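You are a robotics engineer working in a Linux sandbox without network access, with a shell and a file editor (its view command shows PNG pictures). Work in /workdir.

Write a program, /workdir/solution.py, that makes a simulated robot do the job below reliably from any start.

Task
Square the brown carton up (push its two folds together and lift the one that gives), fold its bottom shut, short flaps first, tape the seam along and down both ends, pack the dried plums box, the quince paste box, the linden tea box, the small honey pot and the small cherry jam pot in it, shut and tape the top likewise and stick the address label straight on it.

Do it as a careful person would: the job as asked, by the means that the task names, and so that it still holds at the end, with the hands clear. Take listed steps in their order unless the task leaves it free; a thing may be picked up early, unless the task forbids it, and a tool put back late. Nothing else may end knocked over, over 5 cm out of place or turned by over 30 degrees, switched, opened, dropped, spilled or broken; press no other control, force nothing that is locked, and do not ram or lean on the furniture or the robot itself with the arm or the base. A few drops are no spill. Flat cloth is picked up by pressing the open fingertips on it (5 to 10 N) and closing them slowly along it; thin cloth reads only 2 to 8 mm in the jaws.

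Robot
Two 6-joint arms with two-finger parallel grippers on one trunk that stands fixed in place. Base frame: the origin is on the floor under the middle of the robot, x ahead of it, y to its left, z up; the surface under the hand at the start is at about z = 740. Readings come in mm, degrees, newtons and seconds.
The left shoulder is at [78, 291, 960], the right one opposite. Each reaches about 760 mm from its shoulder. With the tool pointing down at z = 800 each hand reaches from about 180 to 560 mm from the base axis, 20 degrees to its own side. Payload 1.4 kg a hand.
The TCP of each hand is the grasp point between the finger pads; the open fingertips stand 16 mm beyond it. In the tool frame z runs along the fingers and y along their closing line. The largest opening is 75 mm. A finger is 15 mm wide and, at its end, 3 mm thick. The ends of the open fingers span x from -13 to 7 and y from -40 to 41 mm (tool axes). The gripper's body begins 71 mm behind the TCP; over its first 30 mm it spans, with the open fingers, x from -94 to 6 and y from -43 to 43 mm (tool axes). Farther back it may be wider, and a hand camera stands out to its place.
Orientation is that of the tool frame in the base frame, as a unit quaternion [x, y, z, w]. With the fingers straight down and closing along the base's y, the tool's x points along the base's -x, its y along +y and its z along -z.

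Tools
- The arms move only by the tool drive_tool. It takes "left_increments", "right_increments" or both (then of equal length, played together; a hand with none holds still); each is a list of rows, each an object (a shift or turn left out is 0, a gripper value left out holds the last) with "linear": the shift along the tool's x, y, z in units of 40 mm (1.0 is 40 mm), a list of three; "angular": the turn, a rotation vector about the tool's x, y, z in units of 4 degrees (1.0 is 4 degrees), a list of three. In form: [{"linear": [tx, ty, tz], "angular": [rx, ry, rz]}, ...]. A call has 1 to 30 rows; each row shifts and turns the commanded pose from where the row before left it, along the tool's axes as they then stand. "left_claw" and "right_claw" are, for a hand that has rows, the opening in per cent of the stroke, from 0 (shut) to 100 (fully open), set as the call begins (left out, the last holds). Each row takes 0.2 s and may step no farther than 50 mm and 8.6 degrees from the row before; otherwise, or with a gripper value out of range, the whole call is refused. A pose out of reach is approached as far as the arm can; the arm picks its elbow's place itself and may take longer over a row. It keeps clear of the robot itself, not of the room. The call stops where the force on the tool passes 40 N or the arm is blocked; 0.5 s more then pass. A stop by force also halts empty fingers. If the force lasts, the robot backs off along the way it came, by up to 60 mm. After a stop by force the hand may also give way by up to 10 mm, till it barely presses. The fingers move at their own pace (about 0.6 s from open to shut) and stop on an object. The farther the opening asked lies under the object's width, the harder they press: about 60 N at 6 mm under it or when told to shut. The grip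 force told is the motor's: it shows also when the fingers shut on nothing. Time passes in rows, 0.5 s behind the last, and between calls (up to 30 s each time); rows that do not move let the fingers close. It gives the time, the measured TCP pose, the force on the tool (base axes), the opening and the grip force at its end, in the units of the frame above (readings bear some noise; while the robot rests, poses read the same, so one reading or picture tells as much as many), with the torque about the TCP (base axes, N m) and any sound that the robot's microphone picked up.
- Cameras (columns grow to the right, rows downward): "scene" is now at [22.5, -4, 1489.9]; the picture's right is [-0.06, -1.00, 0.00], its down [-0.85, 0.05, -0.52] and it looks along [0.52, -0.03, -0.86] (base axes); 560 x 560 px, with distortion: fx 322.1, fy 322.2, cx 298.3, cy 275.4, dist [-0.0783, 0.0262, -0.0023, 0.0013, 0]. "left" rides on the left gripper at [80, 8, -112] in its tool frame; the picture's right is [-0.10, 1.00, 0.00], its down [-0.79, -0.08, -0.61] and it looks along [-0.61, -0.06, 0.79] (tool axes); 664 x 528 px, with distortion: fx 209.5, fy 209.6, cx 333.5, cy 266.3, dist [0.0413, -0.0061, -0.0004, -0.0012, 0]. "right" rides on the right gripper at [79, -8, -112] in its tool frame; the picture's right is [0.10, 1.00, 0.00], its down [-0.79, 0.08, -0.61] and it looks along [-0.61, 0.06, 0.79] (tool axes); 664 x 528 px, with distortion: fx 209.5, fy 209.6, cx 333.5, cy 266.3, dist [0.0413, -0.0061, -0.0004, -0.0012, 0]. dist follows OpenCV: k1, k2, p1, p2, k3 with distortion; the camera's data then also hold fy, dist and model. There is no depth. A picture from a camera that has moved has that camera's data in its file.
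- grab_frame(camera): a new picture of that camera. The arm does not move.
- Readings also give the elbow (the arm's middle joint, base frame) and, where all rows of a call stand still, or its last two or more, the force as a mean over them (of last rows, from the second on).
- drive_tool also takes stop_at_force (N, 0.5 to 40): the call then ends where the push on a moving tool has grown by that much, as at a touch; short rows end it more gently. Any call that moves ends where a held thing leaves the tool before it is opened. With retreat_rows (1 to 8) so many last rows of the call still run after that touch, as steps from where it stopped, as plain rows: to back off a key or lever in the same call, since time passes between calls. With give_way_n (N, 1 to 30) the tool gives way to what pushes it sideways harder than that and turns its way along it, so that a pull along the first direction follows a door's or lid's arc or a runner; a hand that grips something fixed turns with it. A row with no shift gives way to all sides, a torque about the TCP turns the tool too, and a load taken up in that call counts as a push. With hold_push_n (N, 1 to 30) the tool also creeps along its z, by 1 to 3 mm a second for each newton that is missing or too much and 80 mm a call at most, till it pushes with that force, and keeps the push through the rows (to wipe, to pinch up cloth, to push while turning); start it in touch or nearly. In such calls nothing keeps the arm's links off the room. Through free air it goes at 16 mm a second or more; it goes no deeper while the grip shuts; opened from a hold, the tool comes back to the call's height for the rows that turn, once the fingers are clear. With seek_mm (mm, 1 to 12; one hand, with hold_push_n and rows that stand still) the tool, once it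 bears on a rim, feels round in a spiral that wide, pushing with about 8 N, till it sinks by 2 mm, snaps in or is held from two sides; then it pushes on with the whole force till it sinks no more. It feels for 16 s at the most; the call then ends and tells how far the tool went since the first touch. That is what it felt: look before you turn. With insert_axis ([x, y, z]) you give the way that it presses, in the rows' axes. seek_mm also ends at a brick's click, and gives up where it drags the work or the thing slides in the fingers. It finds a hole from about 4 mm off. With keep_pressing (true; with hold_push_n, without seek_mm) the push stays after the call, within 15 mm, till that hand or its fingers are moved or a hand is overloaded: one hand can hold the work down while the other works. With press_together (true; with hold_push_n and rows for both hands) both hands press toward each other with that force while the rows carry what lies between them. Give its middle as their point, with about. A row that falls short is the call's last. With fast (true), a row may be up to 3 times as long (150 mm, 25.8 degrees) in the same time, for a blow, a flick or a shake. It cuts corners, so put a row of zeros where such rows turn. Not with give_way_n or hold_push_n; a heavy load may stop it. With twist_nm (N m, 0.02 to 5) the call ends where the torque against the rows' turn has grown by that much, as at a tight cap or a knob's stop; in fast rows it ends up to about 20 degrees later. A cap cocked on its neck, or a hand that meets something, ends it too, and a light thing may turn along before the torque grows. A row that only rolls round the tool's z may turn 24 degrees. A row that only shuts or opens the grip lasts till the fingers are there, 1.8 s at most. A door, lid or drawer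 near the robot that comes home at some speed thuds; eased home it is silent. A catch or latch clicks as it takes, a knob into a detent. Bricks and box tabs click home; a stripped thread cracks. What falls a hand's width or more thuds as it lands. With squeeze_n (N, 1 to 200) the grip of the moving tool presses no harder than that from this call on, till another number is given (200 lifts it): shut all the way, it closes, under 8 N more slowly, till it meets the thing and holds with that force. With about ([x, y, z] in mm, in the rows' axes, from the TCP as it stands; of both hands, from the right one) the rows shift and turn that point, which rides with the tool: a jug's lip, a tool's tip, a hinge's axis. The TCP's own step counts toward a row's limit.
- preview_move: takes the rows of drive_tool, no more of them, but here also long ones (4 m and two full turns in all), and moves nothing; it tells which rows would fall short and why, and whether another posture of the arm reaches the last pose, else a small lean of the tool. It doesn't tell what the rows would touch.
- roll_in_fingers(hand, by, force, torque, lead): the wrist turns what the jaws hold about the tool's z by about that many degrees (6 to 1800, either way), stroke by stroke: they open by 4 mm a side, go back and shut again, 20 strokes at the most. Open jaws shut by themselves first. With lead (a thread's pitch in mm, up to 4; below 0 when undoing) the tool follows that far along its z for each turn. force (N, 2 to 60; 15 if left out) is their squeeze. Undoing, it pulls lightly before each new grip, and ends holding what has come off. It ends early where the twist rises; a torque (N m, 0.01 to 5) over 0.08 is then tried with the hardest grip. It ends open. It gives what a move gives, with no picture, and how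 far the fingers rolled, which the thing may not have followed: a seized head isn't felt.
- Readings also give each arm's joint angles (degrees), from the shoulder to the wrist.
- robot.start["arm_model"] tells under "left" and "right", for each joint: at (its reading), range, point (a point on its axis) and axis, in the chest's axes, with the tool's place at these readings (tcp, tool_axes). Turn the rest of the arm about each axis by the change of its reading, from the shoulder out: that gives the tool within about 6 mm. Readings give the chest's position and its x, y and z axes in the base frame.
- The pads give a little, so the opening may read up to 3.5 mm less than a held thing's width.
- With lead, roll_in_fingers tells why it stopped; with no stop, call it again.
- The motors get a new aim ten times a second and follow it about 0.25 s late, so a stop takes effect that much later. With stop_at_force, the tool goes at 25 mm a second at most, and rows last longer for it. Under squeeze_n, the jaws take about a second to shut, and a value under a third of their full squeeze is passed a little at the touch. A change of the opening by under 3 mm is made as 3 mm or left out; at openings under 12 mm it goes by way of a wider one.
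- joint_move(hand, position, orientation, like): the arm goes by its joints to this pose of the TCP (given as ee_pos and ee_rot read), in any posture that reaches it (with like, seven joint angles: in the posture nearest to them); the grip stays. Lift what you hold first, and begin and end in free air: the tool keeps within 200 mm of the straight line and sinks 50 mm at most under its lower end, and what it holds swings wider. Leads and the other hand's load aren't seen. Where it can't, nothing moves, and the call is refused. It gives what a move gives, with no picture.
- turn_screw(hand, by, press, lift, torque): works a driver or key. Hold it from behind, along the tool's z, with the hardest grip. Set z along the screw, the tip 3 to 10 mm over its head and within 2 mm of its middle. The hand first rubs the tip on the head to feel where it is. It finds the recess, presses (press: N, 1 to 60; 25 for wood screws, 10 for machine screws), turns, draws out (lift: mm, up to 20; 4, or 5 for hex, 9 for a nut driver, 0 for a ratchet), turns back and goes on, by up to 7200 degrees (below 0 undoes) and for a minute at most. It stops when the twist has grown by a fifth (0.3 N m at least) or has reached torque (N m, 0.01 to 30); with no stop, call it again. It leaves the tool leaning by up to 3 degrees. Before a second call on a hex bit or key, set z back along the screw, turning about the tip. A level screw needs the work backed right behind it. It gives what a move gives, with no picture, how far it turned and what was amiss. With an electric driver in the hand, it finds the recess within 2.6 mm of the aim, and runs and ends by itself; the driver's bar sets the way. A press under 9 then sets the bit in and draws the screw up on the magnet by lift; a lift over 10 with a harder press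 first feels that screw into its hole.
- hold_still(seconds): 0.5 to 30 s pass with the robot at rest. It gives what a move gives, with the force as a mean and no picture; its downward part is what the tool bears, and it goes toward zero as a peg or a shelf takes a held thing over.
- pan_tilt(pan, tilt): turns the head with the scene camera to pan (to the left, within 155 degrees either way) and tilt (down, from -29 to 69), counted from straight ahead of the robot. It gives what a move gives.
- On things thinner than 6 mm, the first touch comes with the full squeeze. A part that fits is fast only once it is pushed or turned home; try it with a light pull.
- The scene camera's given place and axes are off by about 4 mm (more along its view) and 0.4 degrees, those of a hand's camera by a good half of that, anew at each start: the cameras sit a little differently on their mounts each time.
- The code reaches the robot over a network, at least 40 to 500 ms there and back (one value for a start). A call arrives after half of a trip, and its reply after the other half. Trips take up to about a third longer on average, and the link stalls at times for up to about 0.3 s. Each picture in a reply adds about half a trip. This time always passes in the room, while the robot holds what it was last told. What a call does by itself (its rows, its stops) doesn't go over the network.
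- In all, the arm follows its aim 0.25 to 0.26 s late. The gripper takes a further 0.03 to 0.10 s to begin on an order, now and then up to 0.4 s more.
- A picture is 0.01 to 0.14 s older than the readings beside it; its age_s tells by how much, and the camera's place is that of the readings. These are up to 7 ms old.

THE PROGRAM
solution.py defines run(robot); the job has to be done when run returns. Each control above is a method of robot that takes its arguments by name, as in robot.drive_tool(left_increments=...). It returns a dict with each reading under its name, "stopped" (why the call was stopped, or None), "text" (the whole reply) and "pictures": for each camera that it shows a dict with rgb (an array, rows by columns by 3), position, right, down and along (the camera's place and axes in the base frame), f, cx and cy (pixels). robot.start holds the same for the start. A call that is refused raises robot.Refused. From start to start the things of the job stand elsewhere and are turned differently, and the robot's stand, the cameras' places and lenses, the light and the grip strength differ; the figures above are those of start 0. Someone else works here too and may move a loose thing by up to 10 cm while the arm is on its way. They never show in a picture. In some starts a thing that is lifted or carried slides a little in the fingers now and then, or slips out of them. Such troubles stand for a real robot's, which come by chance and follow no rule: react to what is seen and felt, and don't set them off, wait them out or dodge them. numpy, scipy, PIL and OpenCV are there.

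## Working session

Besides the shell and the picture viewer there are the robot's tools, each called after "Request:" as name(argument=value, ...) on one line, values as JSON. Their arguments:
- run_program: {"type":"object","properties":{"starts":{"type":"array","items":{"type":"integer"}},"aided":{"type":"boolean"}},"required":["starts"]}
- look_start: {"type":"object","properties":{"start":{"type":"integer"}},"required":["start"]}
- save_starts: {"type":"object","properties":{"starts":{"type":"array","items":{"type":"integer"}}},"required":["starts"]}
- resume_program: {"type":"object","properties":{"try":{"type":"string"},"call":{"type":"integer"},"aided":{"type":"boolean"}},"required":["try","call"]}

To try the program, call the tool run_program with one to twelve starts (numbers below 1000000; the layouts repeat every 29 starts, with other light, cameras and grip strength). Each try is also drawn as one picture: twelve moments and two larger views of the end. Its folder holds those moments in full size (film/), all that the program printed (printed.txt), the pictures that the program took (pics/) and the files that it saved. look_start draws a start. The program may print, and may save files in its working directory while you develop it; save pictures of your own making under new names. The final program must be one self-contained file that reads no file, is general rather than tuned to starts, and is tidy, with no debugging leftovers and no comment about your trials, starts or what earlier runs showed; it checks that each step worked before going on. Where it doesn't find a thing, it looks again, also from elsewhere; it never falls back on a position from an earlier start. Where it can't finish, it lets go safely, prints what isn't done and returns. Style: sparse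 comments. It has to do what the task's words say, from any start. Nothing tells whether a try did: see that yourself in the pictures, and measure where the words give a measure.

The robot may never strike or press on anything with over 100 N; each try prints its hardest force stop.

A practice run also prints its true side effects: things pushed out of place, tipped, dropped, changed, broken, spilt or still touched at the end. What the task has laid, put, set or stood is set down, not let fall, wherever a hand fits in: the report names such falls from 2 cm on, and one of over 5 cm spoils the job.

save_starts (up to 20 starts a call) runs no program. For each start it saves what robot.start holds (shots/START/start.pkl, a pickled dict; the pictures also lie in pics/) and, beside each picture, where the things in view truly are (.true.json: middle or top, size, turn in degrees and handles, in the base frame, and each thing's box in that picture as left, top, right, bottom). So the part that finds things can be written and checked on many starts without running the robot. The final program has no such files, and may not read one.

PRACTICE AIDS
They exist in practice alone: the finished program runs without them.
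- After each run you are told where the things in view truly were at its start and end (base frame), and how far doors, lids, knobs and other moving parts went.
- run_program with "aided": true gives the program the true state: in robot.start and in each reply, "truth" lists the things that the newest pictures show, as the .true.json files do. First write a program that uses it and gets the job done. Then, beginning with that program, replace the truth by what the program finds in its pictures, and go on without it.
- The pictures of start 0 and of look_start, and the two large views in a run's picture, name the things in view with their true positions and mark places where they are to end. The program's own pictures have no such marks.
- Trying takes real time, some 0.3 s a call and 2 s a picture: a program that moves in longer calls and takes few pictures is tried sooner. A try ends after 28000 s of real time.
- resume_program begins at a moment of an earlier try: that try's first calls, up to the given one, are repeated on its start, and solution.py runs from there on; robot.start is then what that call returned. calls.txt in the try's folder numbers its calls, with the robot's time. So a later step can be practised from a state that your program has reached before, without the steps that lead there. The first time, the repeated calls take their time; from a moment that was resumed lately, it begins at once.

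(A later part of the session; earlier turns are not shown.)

View /workdir/runs/105_start66/film.png

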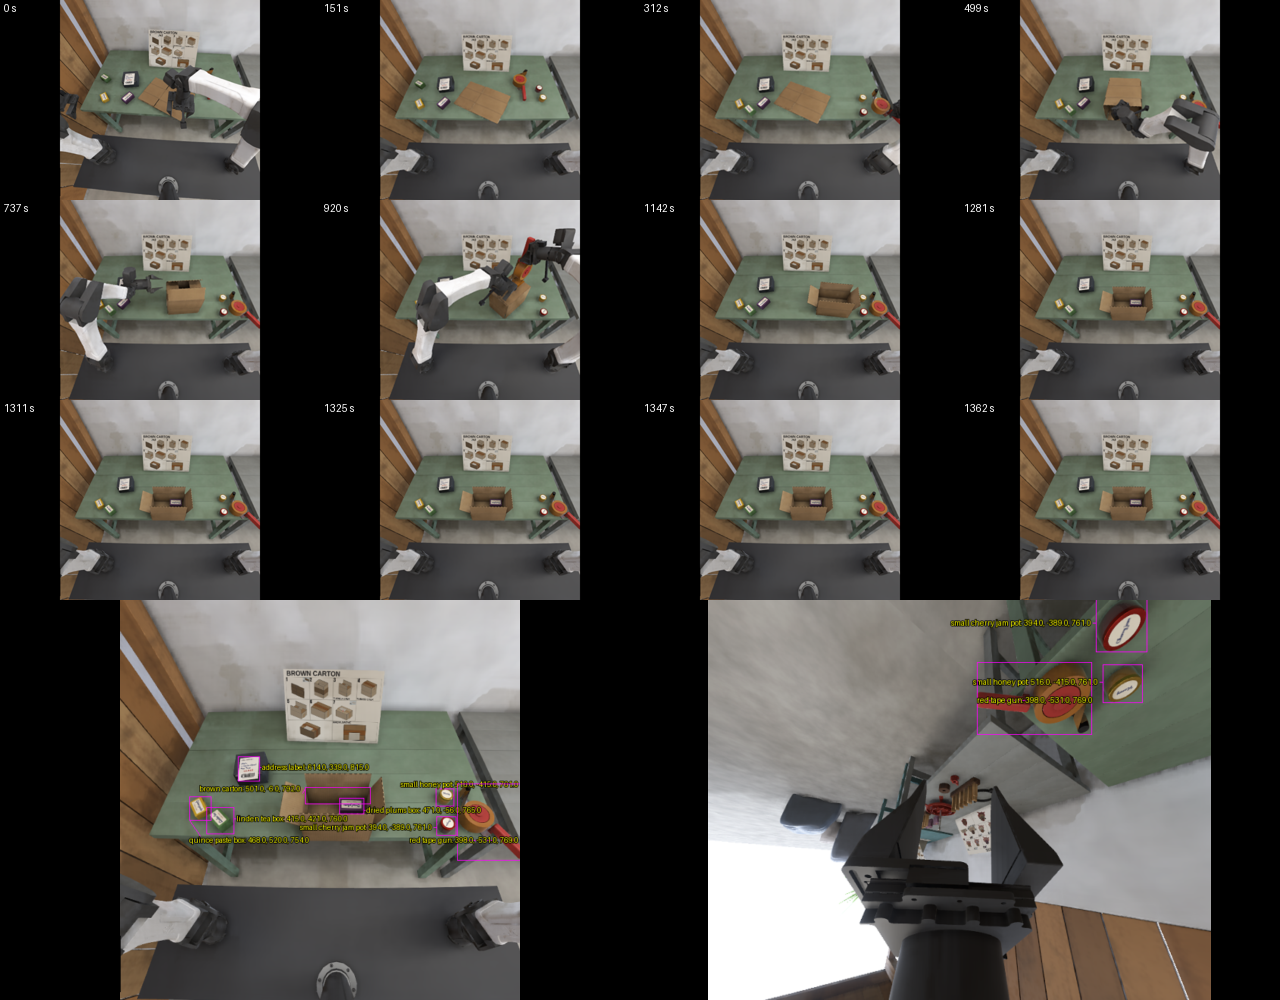

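```bash
cd /workdir; cat src/e_eyes.py
```

```text
from d_view import *


# ---------------------------------------------------------------- the things

def drum(x, y, radius, low, high):
    return [block(frame([x, y, (low + high) / 2], turn(Z, yaw)), [1.96 * radius, .53 * radius, high - low]) for yaw in range(0, 180, 30)]


class Thing:
    """Something that stands on the table. It is known by marks, blocks of one colour, and maybe by spots of another colour.
    From close by, other blocks and their colour may serve better."""

    def __init__(self, name, tint, marks, body, yaws, second=None, close=None, weight=.8, middle=(0, 0, 20)):
        self.name, self.tint, self.marks, self.body, self.yaws, self.second = name, tint, marks, body, yaws, second
        self.size, self.weight, self.middle, self.round = body[0][1] * 2, weight, np.array(middle, float), len(yaws) == 1
        self.sign, self.close = second[0] if tint == 'any' else tint, close or (tint, marks)
        self.pose, self.doubted, self.set_aside, self.origins = None, None, None, []


def packet(name, tint, length, width, height):
    body = [cuboid([-length / 2, -width / 2, 0], [length / 2, width / 2, height])]
    ring = [[x * (length / 2 - 1), y * (width / 2 - 1), height / 2] for x, y in itertools.product(np.linspace(-1, 1, 5), repeat=2) if max(abs(x), abs(y)) == 1]
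    return Thing(name, 'any', body, body, range(0, 180, 10), (tint, ring), (tint, body))


def pot(name, lid):
    ring = level(np.arange(0, 360, 20)) * 24 + Z * 40
    return Thing(name, 'white', drum(0, 0, 19, 42.5, 43.5), [cuboid([-25, -25, 0], [25, 25, 43])], [0], (lid, ring), (lid, drum(0, 0, 25.5, 33, 43)))


def all_things():
    """The goods come in the order of packing."""
    around = range(0, 360, 8)
    return (Thing('tape gun', 'red', [cuboid([-88, -10, 14.5], [40, 9, 43.5]), *drum(100, 26, 36.5, 53, 54)],
                  [cuboid([-88, -12, 14], [50, 12, 44]), cuboid([50, -24, 0], [150, 76, 56]), cuboid([150, -45, 0], [219, 5, 58])], around,
                  weight=4.5, middle=(76, 14, 34)),
            Thing('address label', 'white', [cuboid([-57, -38, 74.8], [57, 38, 75.2])],
                  [cuboid([-40, -60, 0], [86, 60, 75]), cuboid([-57, -38, 70], [0, 38, 75])], around,
                  ('slate', grid([45, 65, 75], [-50, -44, 44, 50], 73).reshape(-1, 3))),
            packet('dried plums box', 'purple', 85, 52, 36), packet('linden tea box', 'green', 75, 50, 40),
            pot('honey pot', 'yellow'), pot('cherry jam pot', 'red'), packet('quince paste box', 'yellow', 75, 48, 28))


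LEAFLET = [block(frame(axes=turn(Y, 28)) @ frame([1, 0, 149]), [2, 420, 298])]
LOOK_UP = unit([0, -.37, 1])      # the middle of what the fingers leave clear of a hand camera's picture
ATTITUDES = np.concatenate([turn(level(way), lean) @ DOWN @ turn(Z, np.arange(0, 360, 15))
                            for lean in range(0, 85, 12) for way in np.arange(0, 360, 360 / max(1, round(lean / 2.6)))])
PARKED = np.array([-60., -10, 85, 78, 90, 0])


# ---------------------------------------------------------------- looking

def diverse(postures, start, count):
    """Some of the postures that differ most, in an order that is short to go through."""
    scaled, picked = postures / [20, 20, 25, 25, 20, 50], []
    for _ in range(min(count, len(postures))):
        picked.append(np.linalg.norm(scaled[:, None] - scaled[picked], axis=-1).min(1).argmax() if picked else
                      np.abs(scaled - scaled.mean(0)).sum(1).argmin())
    while picked:
        start = postures[picked.pop(np.abs(postures[picked] - start).max(1).argmin())]
        yield start


class Eyes(Mover):
    def __init__(self, robot):
        super().__init__(robot)
        self.greens, self.head, self.head_error, self.table, self.leaflet = {}, None, np.zeros(6), None, None
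        self.scene, self.drawings = (None, None), []
        self.gun, self.label, *self.goods = all_things()
        self.base, self.opening, self.box, self.sealed = None, 2, None, False
        self.angles, self.seen = dict.fromkeys(FLAPS, 0.), dict.fromkeys(FLAPS, 0.)

    def look(self, camera='scene'):
        if camera != 'scene':
            self.wait(.5)
        elif self.scene[0] is self.reply:
            return self.scene[1]
        picture = self.robot.grab_frame(camera=camera)['pictures'][camera]
        balls = [arm.balls(arm.q)[0] for arm in self.arms.values() if arm.side != camera]
        if camera == 'scene':
            pose = nudge(camera_pose(picture), self.head_error)
        else:
            arm = self.arms[camera]
            pose, hand = arm.pose @ arm.lens, np.vstack([hand_balls(arm.width), arm.load])
            hand = hand[np.linalg.norm(hand[:, :3] - arm.lens[:3, 3], axis=1) > 70]
            balls.append(np.c_[apply(arm.pose, hand[:, :3]), hand[:, 3]])
        view = View(picture, pose, np.vstack(balls), self.greens.get(camera))
        self.greens[camera] = view.green
        for points in self.drawings if camera == 'scene' else ():
            view.fill(view.clear, points, 0)
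        if camera == 'scene':
            self.scene = self.reply, view
        return view

    def seek(self, name, finder, hands=True):
        """Hands pictures to the finder until it finds something: with the head turned this way and that, then from the hands."""
        for pan, tilt in (0, 56), (14, 52), (-14, 60):
            if (pan, tilt) != self.head:
                self.take(self.robot.pan_tilt(pan=pan, tilt=tilt))
                self.head = pan, tilt
            found = finder(self.look())
            if found is not None:
                return found
        for y in (400, -400, 150, -150) if hands else ():
            arm = self.left if y > 0 else self.right
            for q in diverse(self.outlooks(arm, [self.table[0][0, 3] - 120, y, TABLE], 330, 450), arm.aim, 2):
                self.travel(arm, q)
                found = finder(self.look(arm.side))
                if found is not None:
                    return found
        raise Trouble('%s is not in view' % name)

    def park(self, *arms):
        for arm in arms or sorted(self.arms.values(), key=lambda arm: -arm.goal[2, 3]):
            if np.abs(arm.aim - PARKED).max() > 3:
                self.travel(arm, PARKED, pace=8)

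    def outlooks(self, arm, target, near=260, far=400, scatter=(30, 50, 0)):
        """Joint angles from which the hand's camera has a clear look at a place."""
        axes = ATTITUDES[ATTITUDES[:, 2, 2] < -.5]
        axes = axes[self.dice.integers(len(axes), size=3000)]
        sight = axes @ arm.lens[:3, :3] @ LOOK_UP
        eyes = target + self.dice.normal(size=(3000, 3)) * scatter - sight * self.dice.uniform(near, far, (3000, 1))
        q, reach = arm.joints(tip_at(eyes, axes, arm.lens[:3, 3]))
        q = q[(reach > 8) & (sight[:, 2] < -.65)][:500]
        return q[self.room(arm, q, 35) > 0] if len(q) else q

    def find_flat(self, view):
        found = []
        for _, middle, _ in patches(view, 'card', 50000, TABLE + 8, self.tabletop(view)):
            _, *guess = search(view, FLAT_FOOT, 'card', middle, 100, 12.5, range(0, 180, 4))
            for yaw in 0, 180:
                values, share = fit([view], lambda v: moved(stand(*v), FLAT), np.add(guess, [0, 0, yaw]), [30, 30, 10], 'card', (8, 5, 3, 2))
                slots = apply(stand(*values), grid([-110, -95, -80, -65, 65, 80, 95, 110], 35 + np.arange(-9, 10), 12))
                light = np.nanmean(view.at(view.colour, slots)[..., 2], 0)
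                found.append((share + np.median(light) - light[5:-5].min(), stand(*values)))
        score, pose = max(found, key=lambda f: f[0], default=(0, None))
        return pose if score > .6 else None

    def tabletop(self, view, margin=0):
        return view.cover([(self.table[0], self.table[1] + [margin, margin, 0])])

    def find_table(self, view):
        spots = grid(np.arange(100, 1200, 5), np.arange(-900, 900, 5), TABLE)
        top = (view.at(view.tint('table') * view.clear, spots, 0) > .5).astype(np.uint8)
        top = cv2.morphologyEx(top, cv2.MORPH_OPEN, np.ones((13, 13)))
        parts = ndimage.label(top)[0]
        points = spots[(np.bincount(parts.ravel())[parts] > 1500) & (top > 0)][:, :2]
        if len(points) < 8000:
            return None
        middle, size, yaw = cv2.minAreaRect(points.astype(np.float32))
        size = size if abs(wrap(yaw, 180)) < 45 else size[::-1]
        self.table = block(stand(*middle, wrap(yaw, 90)), [*size, 1])
        self.blocks['table'] = [block(self.table[0] @ frame(-Z * 50), [*size, 100])]
        return True

    def find_leaflet(self, view):
        lower = [(LEAFLET[0][0] @ frame([0, 0, -99]), np.array([1, 210, 50]))]
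        middle = apply(self.table[0], [80, 0, 0])[:2]
        _, *guess = max(search(view, lower, 'paper', middle + [0, y], 140, 14, range(-24, 25, 4), 'table') for y in (-140, 140))
        values, share = fit([view], lambda v: moved(stand(*v), LEAFLET), guess, [10, 10, 3], 'paper', (4, 3, 2))
        if share < .25:
            return None
        self.leaflet = stand(*values)
        self.blocks['leaflet'] = moved(self.leaflet, [(LEAFLET[0][0] @ frame([30, 0, 0]), LEAFLET[0][1] + [30, 0, 0])])
        return True

    def find_drawings(self, view):
        """The leaflet's brown drawings would be taken for card."""
        spots = apply(self.leaflet @ LEAFLET[0][0], grid(0, np.arange(-220, 221, 3), np.arange(-140, 160, 3)))
        parts, count = ndimage.label(ndimage.binary_dilation(view.at(view.tint('card'), spots, 0) > .3, iterations=2))
        self.drawings = [spots[parts == i + 1] for i in range(count)]

    def match(self, view, thing, middle, spread):
        """How well the thing matches the view at the best pose near a place, and that pose."""
        def second(pose):
            return view.at(view.tint(thing.second[0]), apply(pose, thing.second[1]), 0).mean() if thing.second else 1

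        score, *guess = search(view, thing.marks, thing.tint, middle, spread, max(3, spread / 5), thing.yaws)
        values, share = fit([view], lambda v: moved(stand(*v), thing.marks), guess, [6, 6, 6], thing.tint, (4, 3, 2), step=5)
        pose = max((stand(*values) @ frame(axes=turn(Z, yaw)) for yaw in (0, 180)), key=second)
        score = search(view, thing.marks, thing.tint, pose[:2, 3], 0, 1, [spot(pose)[2]])[0]
        return (score + share) / 2 * min(1, second(pose) * 4), pose

    def find(self, view, thing):
        """The thing's pose, near its last place or anywhere on the table."""
        if thing.pose is not None:
            score, pose = self.match(view, thing, thing.pose[:2, 3], 15)
            if score > .55:
                return pose
        taken = [b for name, blocks in self.blocks.items() if name not in (thing.name, 'table', 'leaflet', 'things') for b in blocks]
        region = self.tabletop(view, 20) * (1 - view.cover(moved(self.leaflet, LEAFLET)))
        area = thing.marks[0][1][:2].prod() * 4 * (3 if thing.round else 1)
        height = TABLE + thing.marks[0][0][2, 3] + thing.marks[0][1][2] / 2
        tries = [self.match(view, thing, middle, 90 if thing is self.gun else 20)
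                 for size, middle, _ in patches(view, thing.sign, area * .3, height, region)[:9] if size < area * 5]
        tries = [(score, pose) for score, pose in tries if all(box_distance(np.r_[apply(pose, thing.middle), 0], *b) > 0 for b in taken)]
        score, pose = max(tries, key=lambda t: t[0], default=(0, None))
        return pose if score > .45 else None

    def place(self, thing, pose):
        thing.pose = pose
        self.blocks[thing.name] = [] if pose is None else moved(pose, thing.body)

    def see(self, *things):
        """Brings the places of things up to date, from one picture where it can."""
        self.park()
        view = self.look()
        for thing in things:
            pose = self.find(view, thing)
            self.place(thing, self.seek('the ' + thing.name, lambda other: self.find(other, thing)) if pose is None else pose)

    def confirm(self, arm, thing):
        """A last look with the hand that is about to take the thing."""
        view, here, (tint, shape), turns = self.look(arm.side), spot(thing.pose), thing.close, .1 if thing.round else 6
        low = thing is self.gun and view.pose[2, 3] < TABLE + 120
        shape = shape[:1] if low else shape      # the gun's hub does not show from low down
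        _, *guess = search(view, shape, tint, here[:2], 15, 3, here[2] + np.array([-turns, 0, turns]))
        values, share = fit([view], lambda v: moved(stand(*v), shape), [*guess, TABLE], [6, 6, turns, 2.5], tint, (10, 6, 4, 4), near=4 if low else 1.5, step=4)
        if share > (.35 if thing.round else .55):
            self.place(thing, stand(*values))
        elif thing.doubted is None or np.linalg.norm(thing.doubted - thing.pose[:2, 3]) > 10:
            thing.doubted = thing.pose[:2, 3]
            raise Trouble('the %s is not where it was' % thing.name)

    def locate(self, model, guesses, spread, tint='card'):
        """The values of a model of the carton, x, y and yaw first, that fit the picture best. The first guess is the likeliest."""
        def refine(view, values):
            for inner, reaches in (False, (12, 8, 5)), (True, (5, 3, 2)):
                values, share = fit([view], model, values, spread, tint, reaches, inner=inner, worth=80)
            return misses(view, model(values), tint), share, values

        def finder(view):
            for middle, turns in [(guesses[0][:2], 42)] + [(patch[1], 91) for patch in patches(view, tint, 15000, TABLE + 40)[:1]]:
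                fits = []
                for guess in np.array(guesses, float):
                    found = refine(view, guess)
                    if found[1] < .75:
                        shape = moved(inverse(stand(*guess[:3])), model(guess))
                        _, *place = search(view, shape, tint, np.array(middle), 132, 12, guess[2] + np.arange(-turns, turns + 1, 7))
                        found = max(found, refine(view, np.r_[place, guess[3:]]), key=lambda f: f[1])
                    if found[1] > .55:
                        fits.append((found[0] + 6 * bool(fits), found[2]))
                if fits:
                    return min(fits, key=lambda f: f[0])[1]

        self.park()
        return self.seek('the carton', finder, hands=False)

    def see_tube(self):
        """The lying carton: where its lower wall is, and how far it is open."""
        guesses = [[*spot(self.base), angle] for angle in sorted({self.opening, 3, 25, 50, 90}, key=lambda a: abs(a - self.opening))]
        *place, self.opening = self.locate(lambda v: tube(stand(*v[:3]), v[3]), guesses, [20, 20, 8, 12])
        self.base = stand(*place)
        if self.opening < 8:
            self.base, self.opening = self.seek('the flat carton', self.find_flat) @ LOWER_WALL, 2
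        self.blocks['carton'] = tube(self.base, self.opening)

    def see_box(self):
        """The standing carton and its flaps; one that was to be folded may have stayed as it was."""
        def model(values):
            box = stand(*values[:3], height)
            box[:3, 1] += box[:3, 0] * np.radians(values[3])
            if self.sealed:
                return solid(box)
            return panels(box, dict(zip(FLAPS, values[4:]))) + [block(box @ frame(-Z * 49), [226, 156, 6])] * int(height < ON_FLAPS)

        def likely(flap):
            meant, others = self.angles[flap], [self.seen[flap]] + [38] * int(flap in LONG_FLAPS and self.angles[flap] > 8)
            return [meant] + [angle for angle in others if abs(angle - meant) > 11 and not self.sealed]

        height, guesses = self.box[2, 3], itertools.product(*map(likely, FLAPS))
        values = self.locate(model, [[*spot(self.box), 0, *angles] for angles in guesses], [20, 20, 8, 1.5, 10, 10, 10, 10])
        self.seen = dict(zip(FLAPS, values[4:]))
        self.note(stand(*values[:3], height), {flap: angle for flap, angle in self.seen.items() if abs(angle - self.angles[flap]) > 4})

    def tape_cover(self):
        """How much of the seam, and of the upper part of the nearer end, shows the tape's stronger colour."""
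        view, across = self.look(), [-50, -40, 40, 50, -7, 7]
        end = np.sign(self.box[:3, 0] @ (view.pose - self.box)[:3, 3]) * OUTSIDE[0]
        spots = grid(np.linspace(-102, 102, 15), across, OUTSIDE[2])
        if apply(inverse(self.box), view.pose[:3, 3])[0] / end > 2:
            spots = np.vstack([spots, grid(end, across, OUTSIDE[2] - np.arange(12, 37, 8)).swapaxes(0, 1)])
        strength = view.at(view.colour, apply(self.box, spots)) @ [1, -1, 0]
        return np.mean(strength[:, 4:].min(1) > np.median(strength[:, :4]) + .2)

    def note(self, box, angles=()):
        self.box = box
        self.angles.update(angles)
        self.blocks['carton'] = solid(box, FLAP * np.cos(np.radians(np.clip(min(self.angles.values()), 0, 90))))

    def calibrate(self, views, readings, flat):
        """Fits the arms' and cameras' errors to views of the flat carton: the scene camera's, then each hand's at its joint readings."""
        arms = list(self.arms.values())
        lenses, head = [arm.lens for arm in arms], views[0].pose

        def cameras(values):
            self.head_error, poses = values[3:9], [nudge(head, values[3:9])]
            for arm, lens, (offset, mount, base) in zip(arms, lenses, values[9:].reshape(2, 3, 6)):
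                arm.offset, arm.lens = offset, lens @ nudge(np.eye(4), mount)
                place, astray = arm.nominal([[5, 20, 100, 60, 90, 5] + offset * k for k in (0, 1)])[:, :3, 3]
                arm.base = nudge(frame(place), base) @ frame(-astray)
                poses += list(arm.forward(readings[arm] + arm.slack(readings[arm])) @ arm.lens)
            return poses

        spread = np.r_[20, 20, 5, 4, 4, 5, .4, .4, .4, np.tile([.5, .8, .6, 3.5, 2, 4, 2.5, 2.5, 3, .25, .25, .25, 3, 3, 3, .25, .8, .3], 2)]
        values, share = fit(views, lambda v: moved(stand(*v[:3]), FLAT), np.r_[spot(flat), np.zeros(42)], spread, 'card',
                            (45, 30, 20, 12, 8, 5, 4, 3), cameras, worth=25, step=12)
        cameras(values if share > .6 else values * 0)
        for arm in arms:
            arm.aim = arm.q
        return stand(*values[:3]) if share > .6 else None

    def survey(self):
        """Finds the table and calibrates on the flat carton."""
        self.blocks['things'] = [cuboid([150, -700, TABLE], [900, 700, TABLE + 80])]
        self.blocks['leaflet'] = [block(frame([560, 0, TABLE], turn(Y, 35)) @ frame([50, 0, 170]), [100, 900, 340])]
        self.park()
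        self.seek('the table', lambda view: self.find_table(view) and self.find_leaflet(view), hands=False)
        for _ in range(3):
            flat, views, readings = self.seek('the flat carton', self.find_flat, hands=False), [], {}
            for arm in self.arms.values():
                for q in diverse(self.outlooks(arm, flat[:3, 3]), arm.aim, 9):
                    self.travel(arm, q, pace=8)
                    views.append(self.look(arm.side))
                    readings.setdefault(arm, []).append(arm.read_q)
                self.park(arm)
            views.insert(0, self.look())
            again = self.find_flat(views[0])
            if again is not None and np.abs(gap(flat, again)).max() < 5:
                flat = self.calibrate(views, {arm: np.array(q) for arm, q in readings.items()}, again)
                if flat is not None:
                    self.find_drawings(views[0])
                    self.base = flat @ LOWER_WALL
                    self.blocks['carton'] = tube(self.base, self.opening)
                    self.see(self.gun, self.label, *sorted(self.goods, key=lambda thing: thing.round))
                    del self.blocks['things']
                    return True
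        raise Trouble('the cameras do not agree on the flat carton')
```

```bash
cd /workdir; cat /tmp/p9.py; python3 /tmp/p9.py 105_start66 left 566 578 | cut -c1-250; python3 /tmp/p9.py 105_start66 right 566 578 | cut -c1-250; awk '$1>=535 && $1<=572' runs/105_start66/log.txt | cut -c1-200; grep -n -A3 -E "^ *(573|574|575|576)\b" runs/105_start66/calls.txt | cut -c1-200 | head -20
```

```text
import pickle,numpy as np,sys
np.set_printoptions(precision=1,suppress=True,linewidth=200)
T=pickle.load(open('/workdir/runs/%s/trace.pkl'%sys.argv[1],'rb'))
for t in T:
    if int(sys.argv[3])<=t[0]<=int(sys.argv[4]): a=t[3][sys.argv[2]]; print(t[0],t[2][:28],'aim',a[0],'q-aim',a[2]-a[0],'lead',a[1],'w %.0f'%a[3],a[4],'err',a[4]-a[5],'F',np.array(a[6]))
566 turn_over:240<attempt:247 aim [  4.5  47.2  88.   18.1  11.1 -62.6] q-aim [ 0.1  0.2 -0.2  0.1 -0.1 -0.8] lead [0. 0. 0. 0. 0. 0.] w 62 [497.  110.3 874.8] err [ 0.5 -0.6 -0.6] F [-1.2 -1.3 -1.3]
567 turn_over:240<attempt:247 aim [  4.5  47.2  88.   18.1  11.1 -62.6] q-aim [ 0.1  0.2 -0.2  0.1 -0.1 -0.8] lead [0. 0. 0. 0. 0. 0.] w 62 [497.1 110.3 874.9] err [ 0.6 -0.6 -0.5] F [-0.7 -0.8 -1.4]
568 turn_over:240<attempt:247 aim [  4.5  47.2  88.   18.1  11.1 -62.6] q-aim [ 0.1  0.2 -0.2  0.1 -0.1 -0.8] lead [0. 0. 0. 0. 0. 0.] w 62 [497.2 110.3 875.1] err [ 0.7 -0.6 -0.3] F [-0.7 -0.9 -1.1]
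569 turn_over:240<attempt:247 aim [  4.5  47.2  88.   18.1  11.1 -62.6] q-aim [ 0.1  0.2 -0.2  0.1 -0.1 -0.8] lead [0. 0. 0. 0. 0. 0.] w 62 [497.3 110.2 875.2] err [ 0.8 -0.7 -0.2] F [-1.2 -0.6 -1.4]
570 both:235<turn_over:241<attem aim [  9.9  47.4  93.7  -7.1  14.4 -42.8] q-aim [-0.5 -0.   0.4 -0.2 -0.4 -0.3] lead [0. 0. 0. 0. 0. 0.] w 62 [496.6  70.9 866.3] err [-0.1  4.2 -1.2] F [0.7 3.1 1.9]
571 both:235<turn_over:242<attem aim [  9.9  47.4  93.7  -7.1  14.4 -42.8] q-aim [-0.1  0.1  0.4 -0.4 -0.6 -0.1] lead [ 2.5 -0.  -0.  -0.1 -2.8  0.3] w 62 [494.7  67.5 866. ] err [-2.   0.9 -1.6] F [1.1 9.6 1.8]
572 both:235<turn_over:243<attem aim [  9.9  39.2  89.7   5.2  14.4 -42.9] q-aim [ 0.5  1.4  0.9  1.5  0.3 -0.1] lead [ 2.5 -0.  -0.  -0.1 -2.8  0.3] w 62 [487.5  64.8 919.6] err [ -9.2  -1.8 -20. ] F [-0.9  5.7 -4.7]
573 both:235<turn_over:244<attem aim [ 9.  58.3 54.3 67.2 29.9 90.4] q-aim [ -0.7 -12.3  33.  -75.2 -13.5 -31.4] lead [ 2.3 -0.  -0.1 -0.8 -1.8  0.3] w 62 [489.5  64.7 956.4] err [-6.8  2.1 10.5] F [ 3.5  5.4 -0.3]
574 both:235<turn_over:244<attem aim [ 9.  58.3 54.3 67.2 29.9 90.4] q-aim [-0.8 -0.3  1.1 -2.   0.   0.3] lead [ 2.3 -0.  -0.1 -0.8 -1.8  0.3] w 62 [501.2  68.  944.1] err [ 4.8  5.4 -1.7] F [-3.9  0.  -0.3]
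575 both:235<turn_over:244<attem aim [ 9.  58.3 54.3 67.2 29.9 90.4] q-aim [ 3.1 -0.   0.1 -0.4 -0.6 -0. ] lead [ 2.3 -0.  -0.1 -0.8 -1.8  0.3] w 62 [482.8  36.9 947.4] err [-13.6 -25.7   1.5] F [-6.5 -0.2 -0.5]
576 both:235<turn_over:245<attem aim [ 9.  73.7 59.4 46.8 29.9 90.4] q-aim [  2.   -6.4  -3.3  -3.  -18.9  -3. ] lead [ 2.3 -0.1 -0.2 -0.8 -1.8  0.3] w 62 [504.8  36.9 920.9] err [  8.5 -25.7 123.7] F [-10.1   5.3  19.2]
577 both:235<turn_over:248<attem aim [ 9.  73.2 59.6 47.1 29.9 90.4] q-aim [  0.8  -6.4  -3.1  -3.9 -17.9  -2.8] lead [0. 0. 0. 0. 0. 0.] w 62 [511.5  47.1 920.4] err [ 15.2 -15.5 120.3] F [ 2.1 -1.8 16. ]
578 both:235<turn_over:249<attem aim [ 4.5 73.5 53.5 60.6 30.2 81.4] q-aim [-0.2 -0.9 -1.1  0.3 -2.8 -0.9] lead [0. 0. 0. 0. 0. 0.] w 62 [508.6  99.8 841.8] err [ 6.1 -1.3 19.1] F [-2.2  0.1  2.8]
566 turn_over:240<attempt:247 aim [ -9.2  26.4 128.  -22.9  15.8 -49.4] q-aim [ 0.1 -0.1  0.4 -0.1  0.6  0.1] lead [0. 0. 0. 0. 0. 0.] w 62 [ 460.8 -221.3  885.2] err [-0.8 -0.3 -1.9] F [ 1.5 -1.5  1.4]
567 turn_over:240<attempt:247 aim [ -9.2  28.6 128.4 -25.6  15.8 -49.4] q-aim [ 0.1 -0.2  0.7 -0.3  0.5  0.1] lead [0. 0. 0. 0. 0. 0.] w 62 [ 459.7 -221.1  872.8] err [-1.9 -0.1 -2.3] F [ 0.7 -0.8  2.5]
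568 turn_over:240<attempt:247 aim [ -9.2  28.6 128.4 -25.6  15.8 -49.4] q-aim [-0.   0.   0.4 -0.  -0.1 -0.2] lead [0. 0. 0. 0. 0. 0.] w 62 [ 459.9 -220.4  874. ] err [-1.7  0.6 -1.1] F [-4.4  2.1  1.6]
569 turn_over:240<attempt:247 aim [ -9.2  28.6 128.4 -25.6  15.8 -49.4] q-aim [ 0.1  0.  -0.2  0.6 -0.2 -0.1] lead [0. 0. 0. 0. 0. 0.] w 62 [ 461.4 -220.6  875.2] err [-0.2  0.4  0.1] F [-4.6  1.9  1.3]
570 both:235<turn_over:241<attem aim [ -2.4  33.1 128.  -41.5  21.4 -36.9] q-aim [-0.5 -0.1 -0.3  0.9  0.2 -0.8] lead [0. 0. 0. 0. 0. 0.] w 62 [ 480.1 -184.3  867.5] err [ 2.3 -4.6  0.1] F [-4.3 -1.5  3. ]
571 both:235<turn_over:242<attem aim [ -2.4  33.1 128.  -41.5  21.4 -36.9] q-aim [-0.1 -0.  -0.5  0.3  0.8 -0.3] lead [ 2.  -0.  -0.2 -0.5 -2.8  0.3] w 62 [ 482.3 -182.8  867.9] err [ 4.5 -3.1  0.5] F [-4.8 -8.3  1.9]
572 both:235<turn_over:243<attem aim [ -2.4  20.4 124.6 -25.5  21.4 -36.9] q-aim [-0.1  0.4 -0.6 -0.2  2.  -0.4] lead [ 2.  -0.  -0.2 -0.5 -2.8  0.3] w 62 [ 486.  -183.6  938.3] err [ 8.2 -3.9 -1.1] F [ 1.2 -7.9 -3.8]
573 both:235<turn_over:244<attem aim [-3.4 46.5 70.2 71.8 39.8 67.6] q-aim [ -2.6 -10.9  43.3 -95.3 -21.9 -18.9] lead [ 2.1  0.   0.1  0.4 -2.9  0.3] w 63 [ 475.4 -182.4  924.4] err [ -0.5  -4.3 -23.2] F [-2.6 -4.7 -4.8]
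574 both:235<turn_over:244<attem aim [-3.4 46.5 70.2 71.8 39.8 67.6] q-aim [ 0.1 -0.2  0.7  1.8  2.4 -0.7] lead [ 2.1  0.   0.1  0.4 -2.9  0.3] w 63 [ 467.1 -180.8  941.3] err [-8.7 -2.6 -6.3] F [-0.7  0.6 -0.1]
575 both:235<turn_over:244<attem aim [-3.4 46.5 70.2 71.8 39.8 67.6] q-aim [ 1.7 -0.2  0.1 -0.3 -3.6  0.3] lead [ 2.1  0.   0.1  0.4 -2.9  0.3] w 62 [ 474.1 -161.5  957.5] err [-1.8 16.7  9.9] F [-5.8  0.3  0. ]
576 both:235<turn_over:245<attem aim [-3.4 61.3 79.  48.3 39.8 67.5] q-aim [ -0.3  -7.2  -1.7  15.2 -24.3   4.1] lead [ 2.1  0.1  0.1  0.4 -2.9  0.3] w 63 [ 483.8 -164.2  933.4] err [  8.   14.  134.6] F [-12.7  -8.8  31.3]
577 both:235<turn_over:248<attem aim [-3.4 60.9 79.  48.6 39.8 67.5] q-aim [ -0.5  -7.3  -1.7  14.9 -24.2   4. ] lead [0. 0. 0. 0. 0. 0.] w 63 [ 483.9 -165.1  936.3] err [  8.   13.  134.5] F [-9.2 -3.6 27.2]
578 both:235<turn_over:249<attem aim [-7.8 59.8 74.  59.9 40.7 60.8] q-aim [  1.2  -6.1  -1.8  11.1 -17.7   3.7] lead [0. 0. 0. 0. 0. 0.] w 62 [ 484.6 -188.2  936.8] err [  7.   24.8 106.5] F [-7.2  4.7 19.8]
  536  1024   box [ 485.1 -146.9  133.1] [90, 90, 90, 90] expected [ 485.6 -143.9  132.9] [90, 90, 90, 90]
  536  1024    truth  [485.0, -147.0] 132 
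  536  1024   cover 1.00 offset [ 1.3  0.2 -1.1]
  537  1027 MARK 19 turn the carton over
  538  1027   box [ 485.1 -147.2  133.3] [90, 90, 90, 90] expected [ 485.1 -146.9  133.1] [90, 90, 90, 90]
  538  1027    truth  [485.0, -147.0] 132 
  553  1063   drag [ 485.1 -147.2  133.3] [495. -60. 118.]
  558  1073   box [494.5 -59.2 115.4] [90, 90, 90, 90] expected [495. -60. 118.] [90, 90, 90, 90]
  558  1073    truth  [498.0, -61.0] 115 
  558  1073   ready room 9
  572  1105       l both:235<turn_over:243<attempt:247 [488.  65. 920.] err [ -9.  -2. -20.   1.   4.  -0.] lag 39
573:573 1109.3 s drive_tool
574:574 1114.1 s drive_tool
575:575 1115.9 s drive_tool
576:576 1120.2 s drive_tool
577-577 1122.2 s drive_tool
578-578 1124.7 s drive_tool
579-579 1126.0 s hold_still
```

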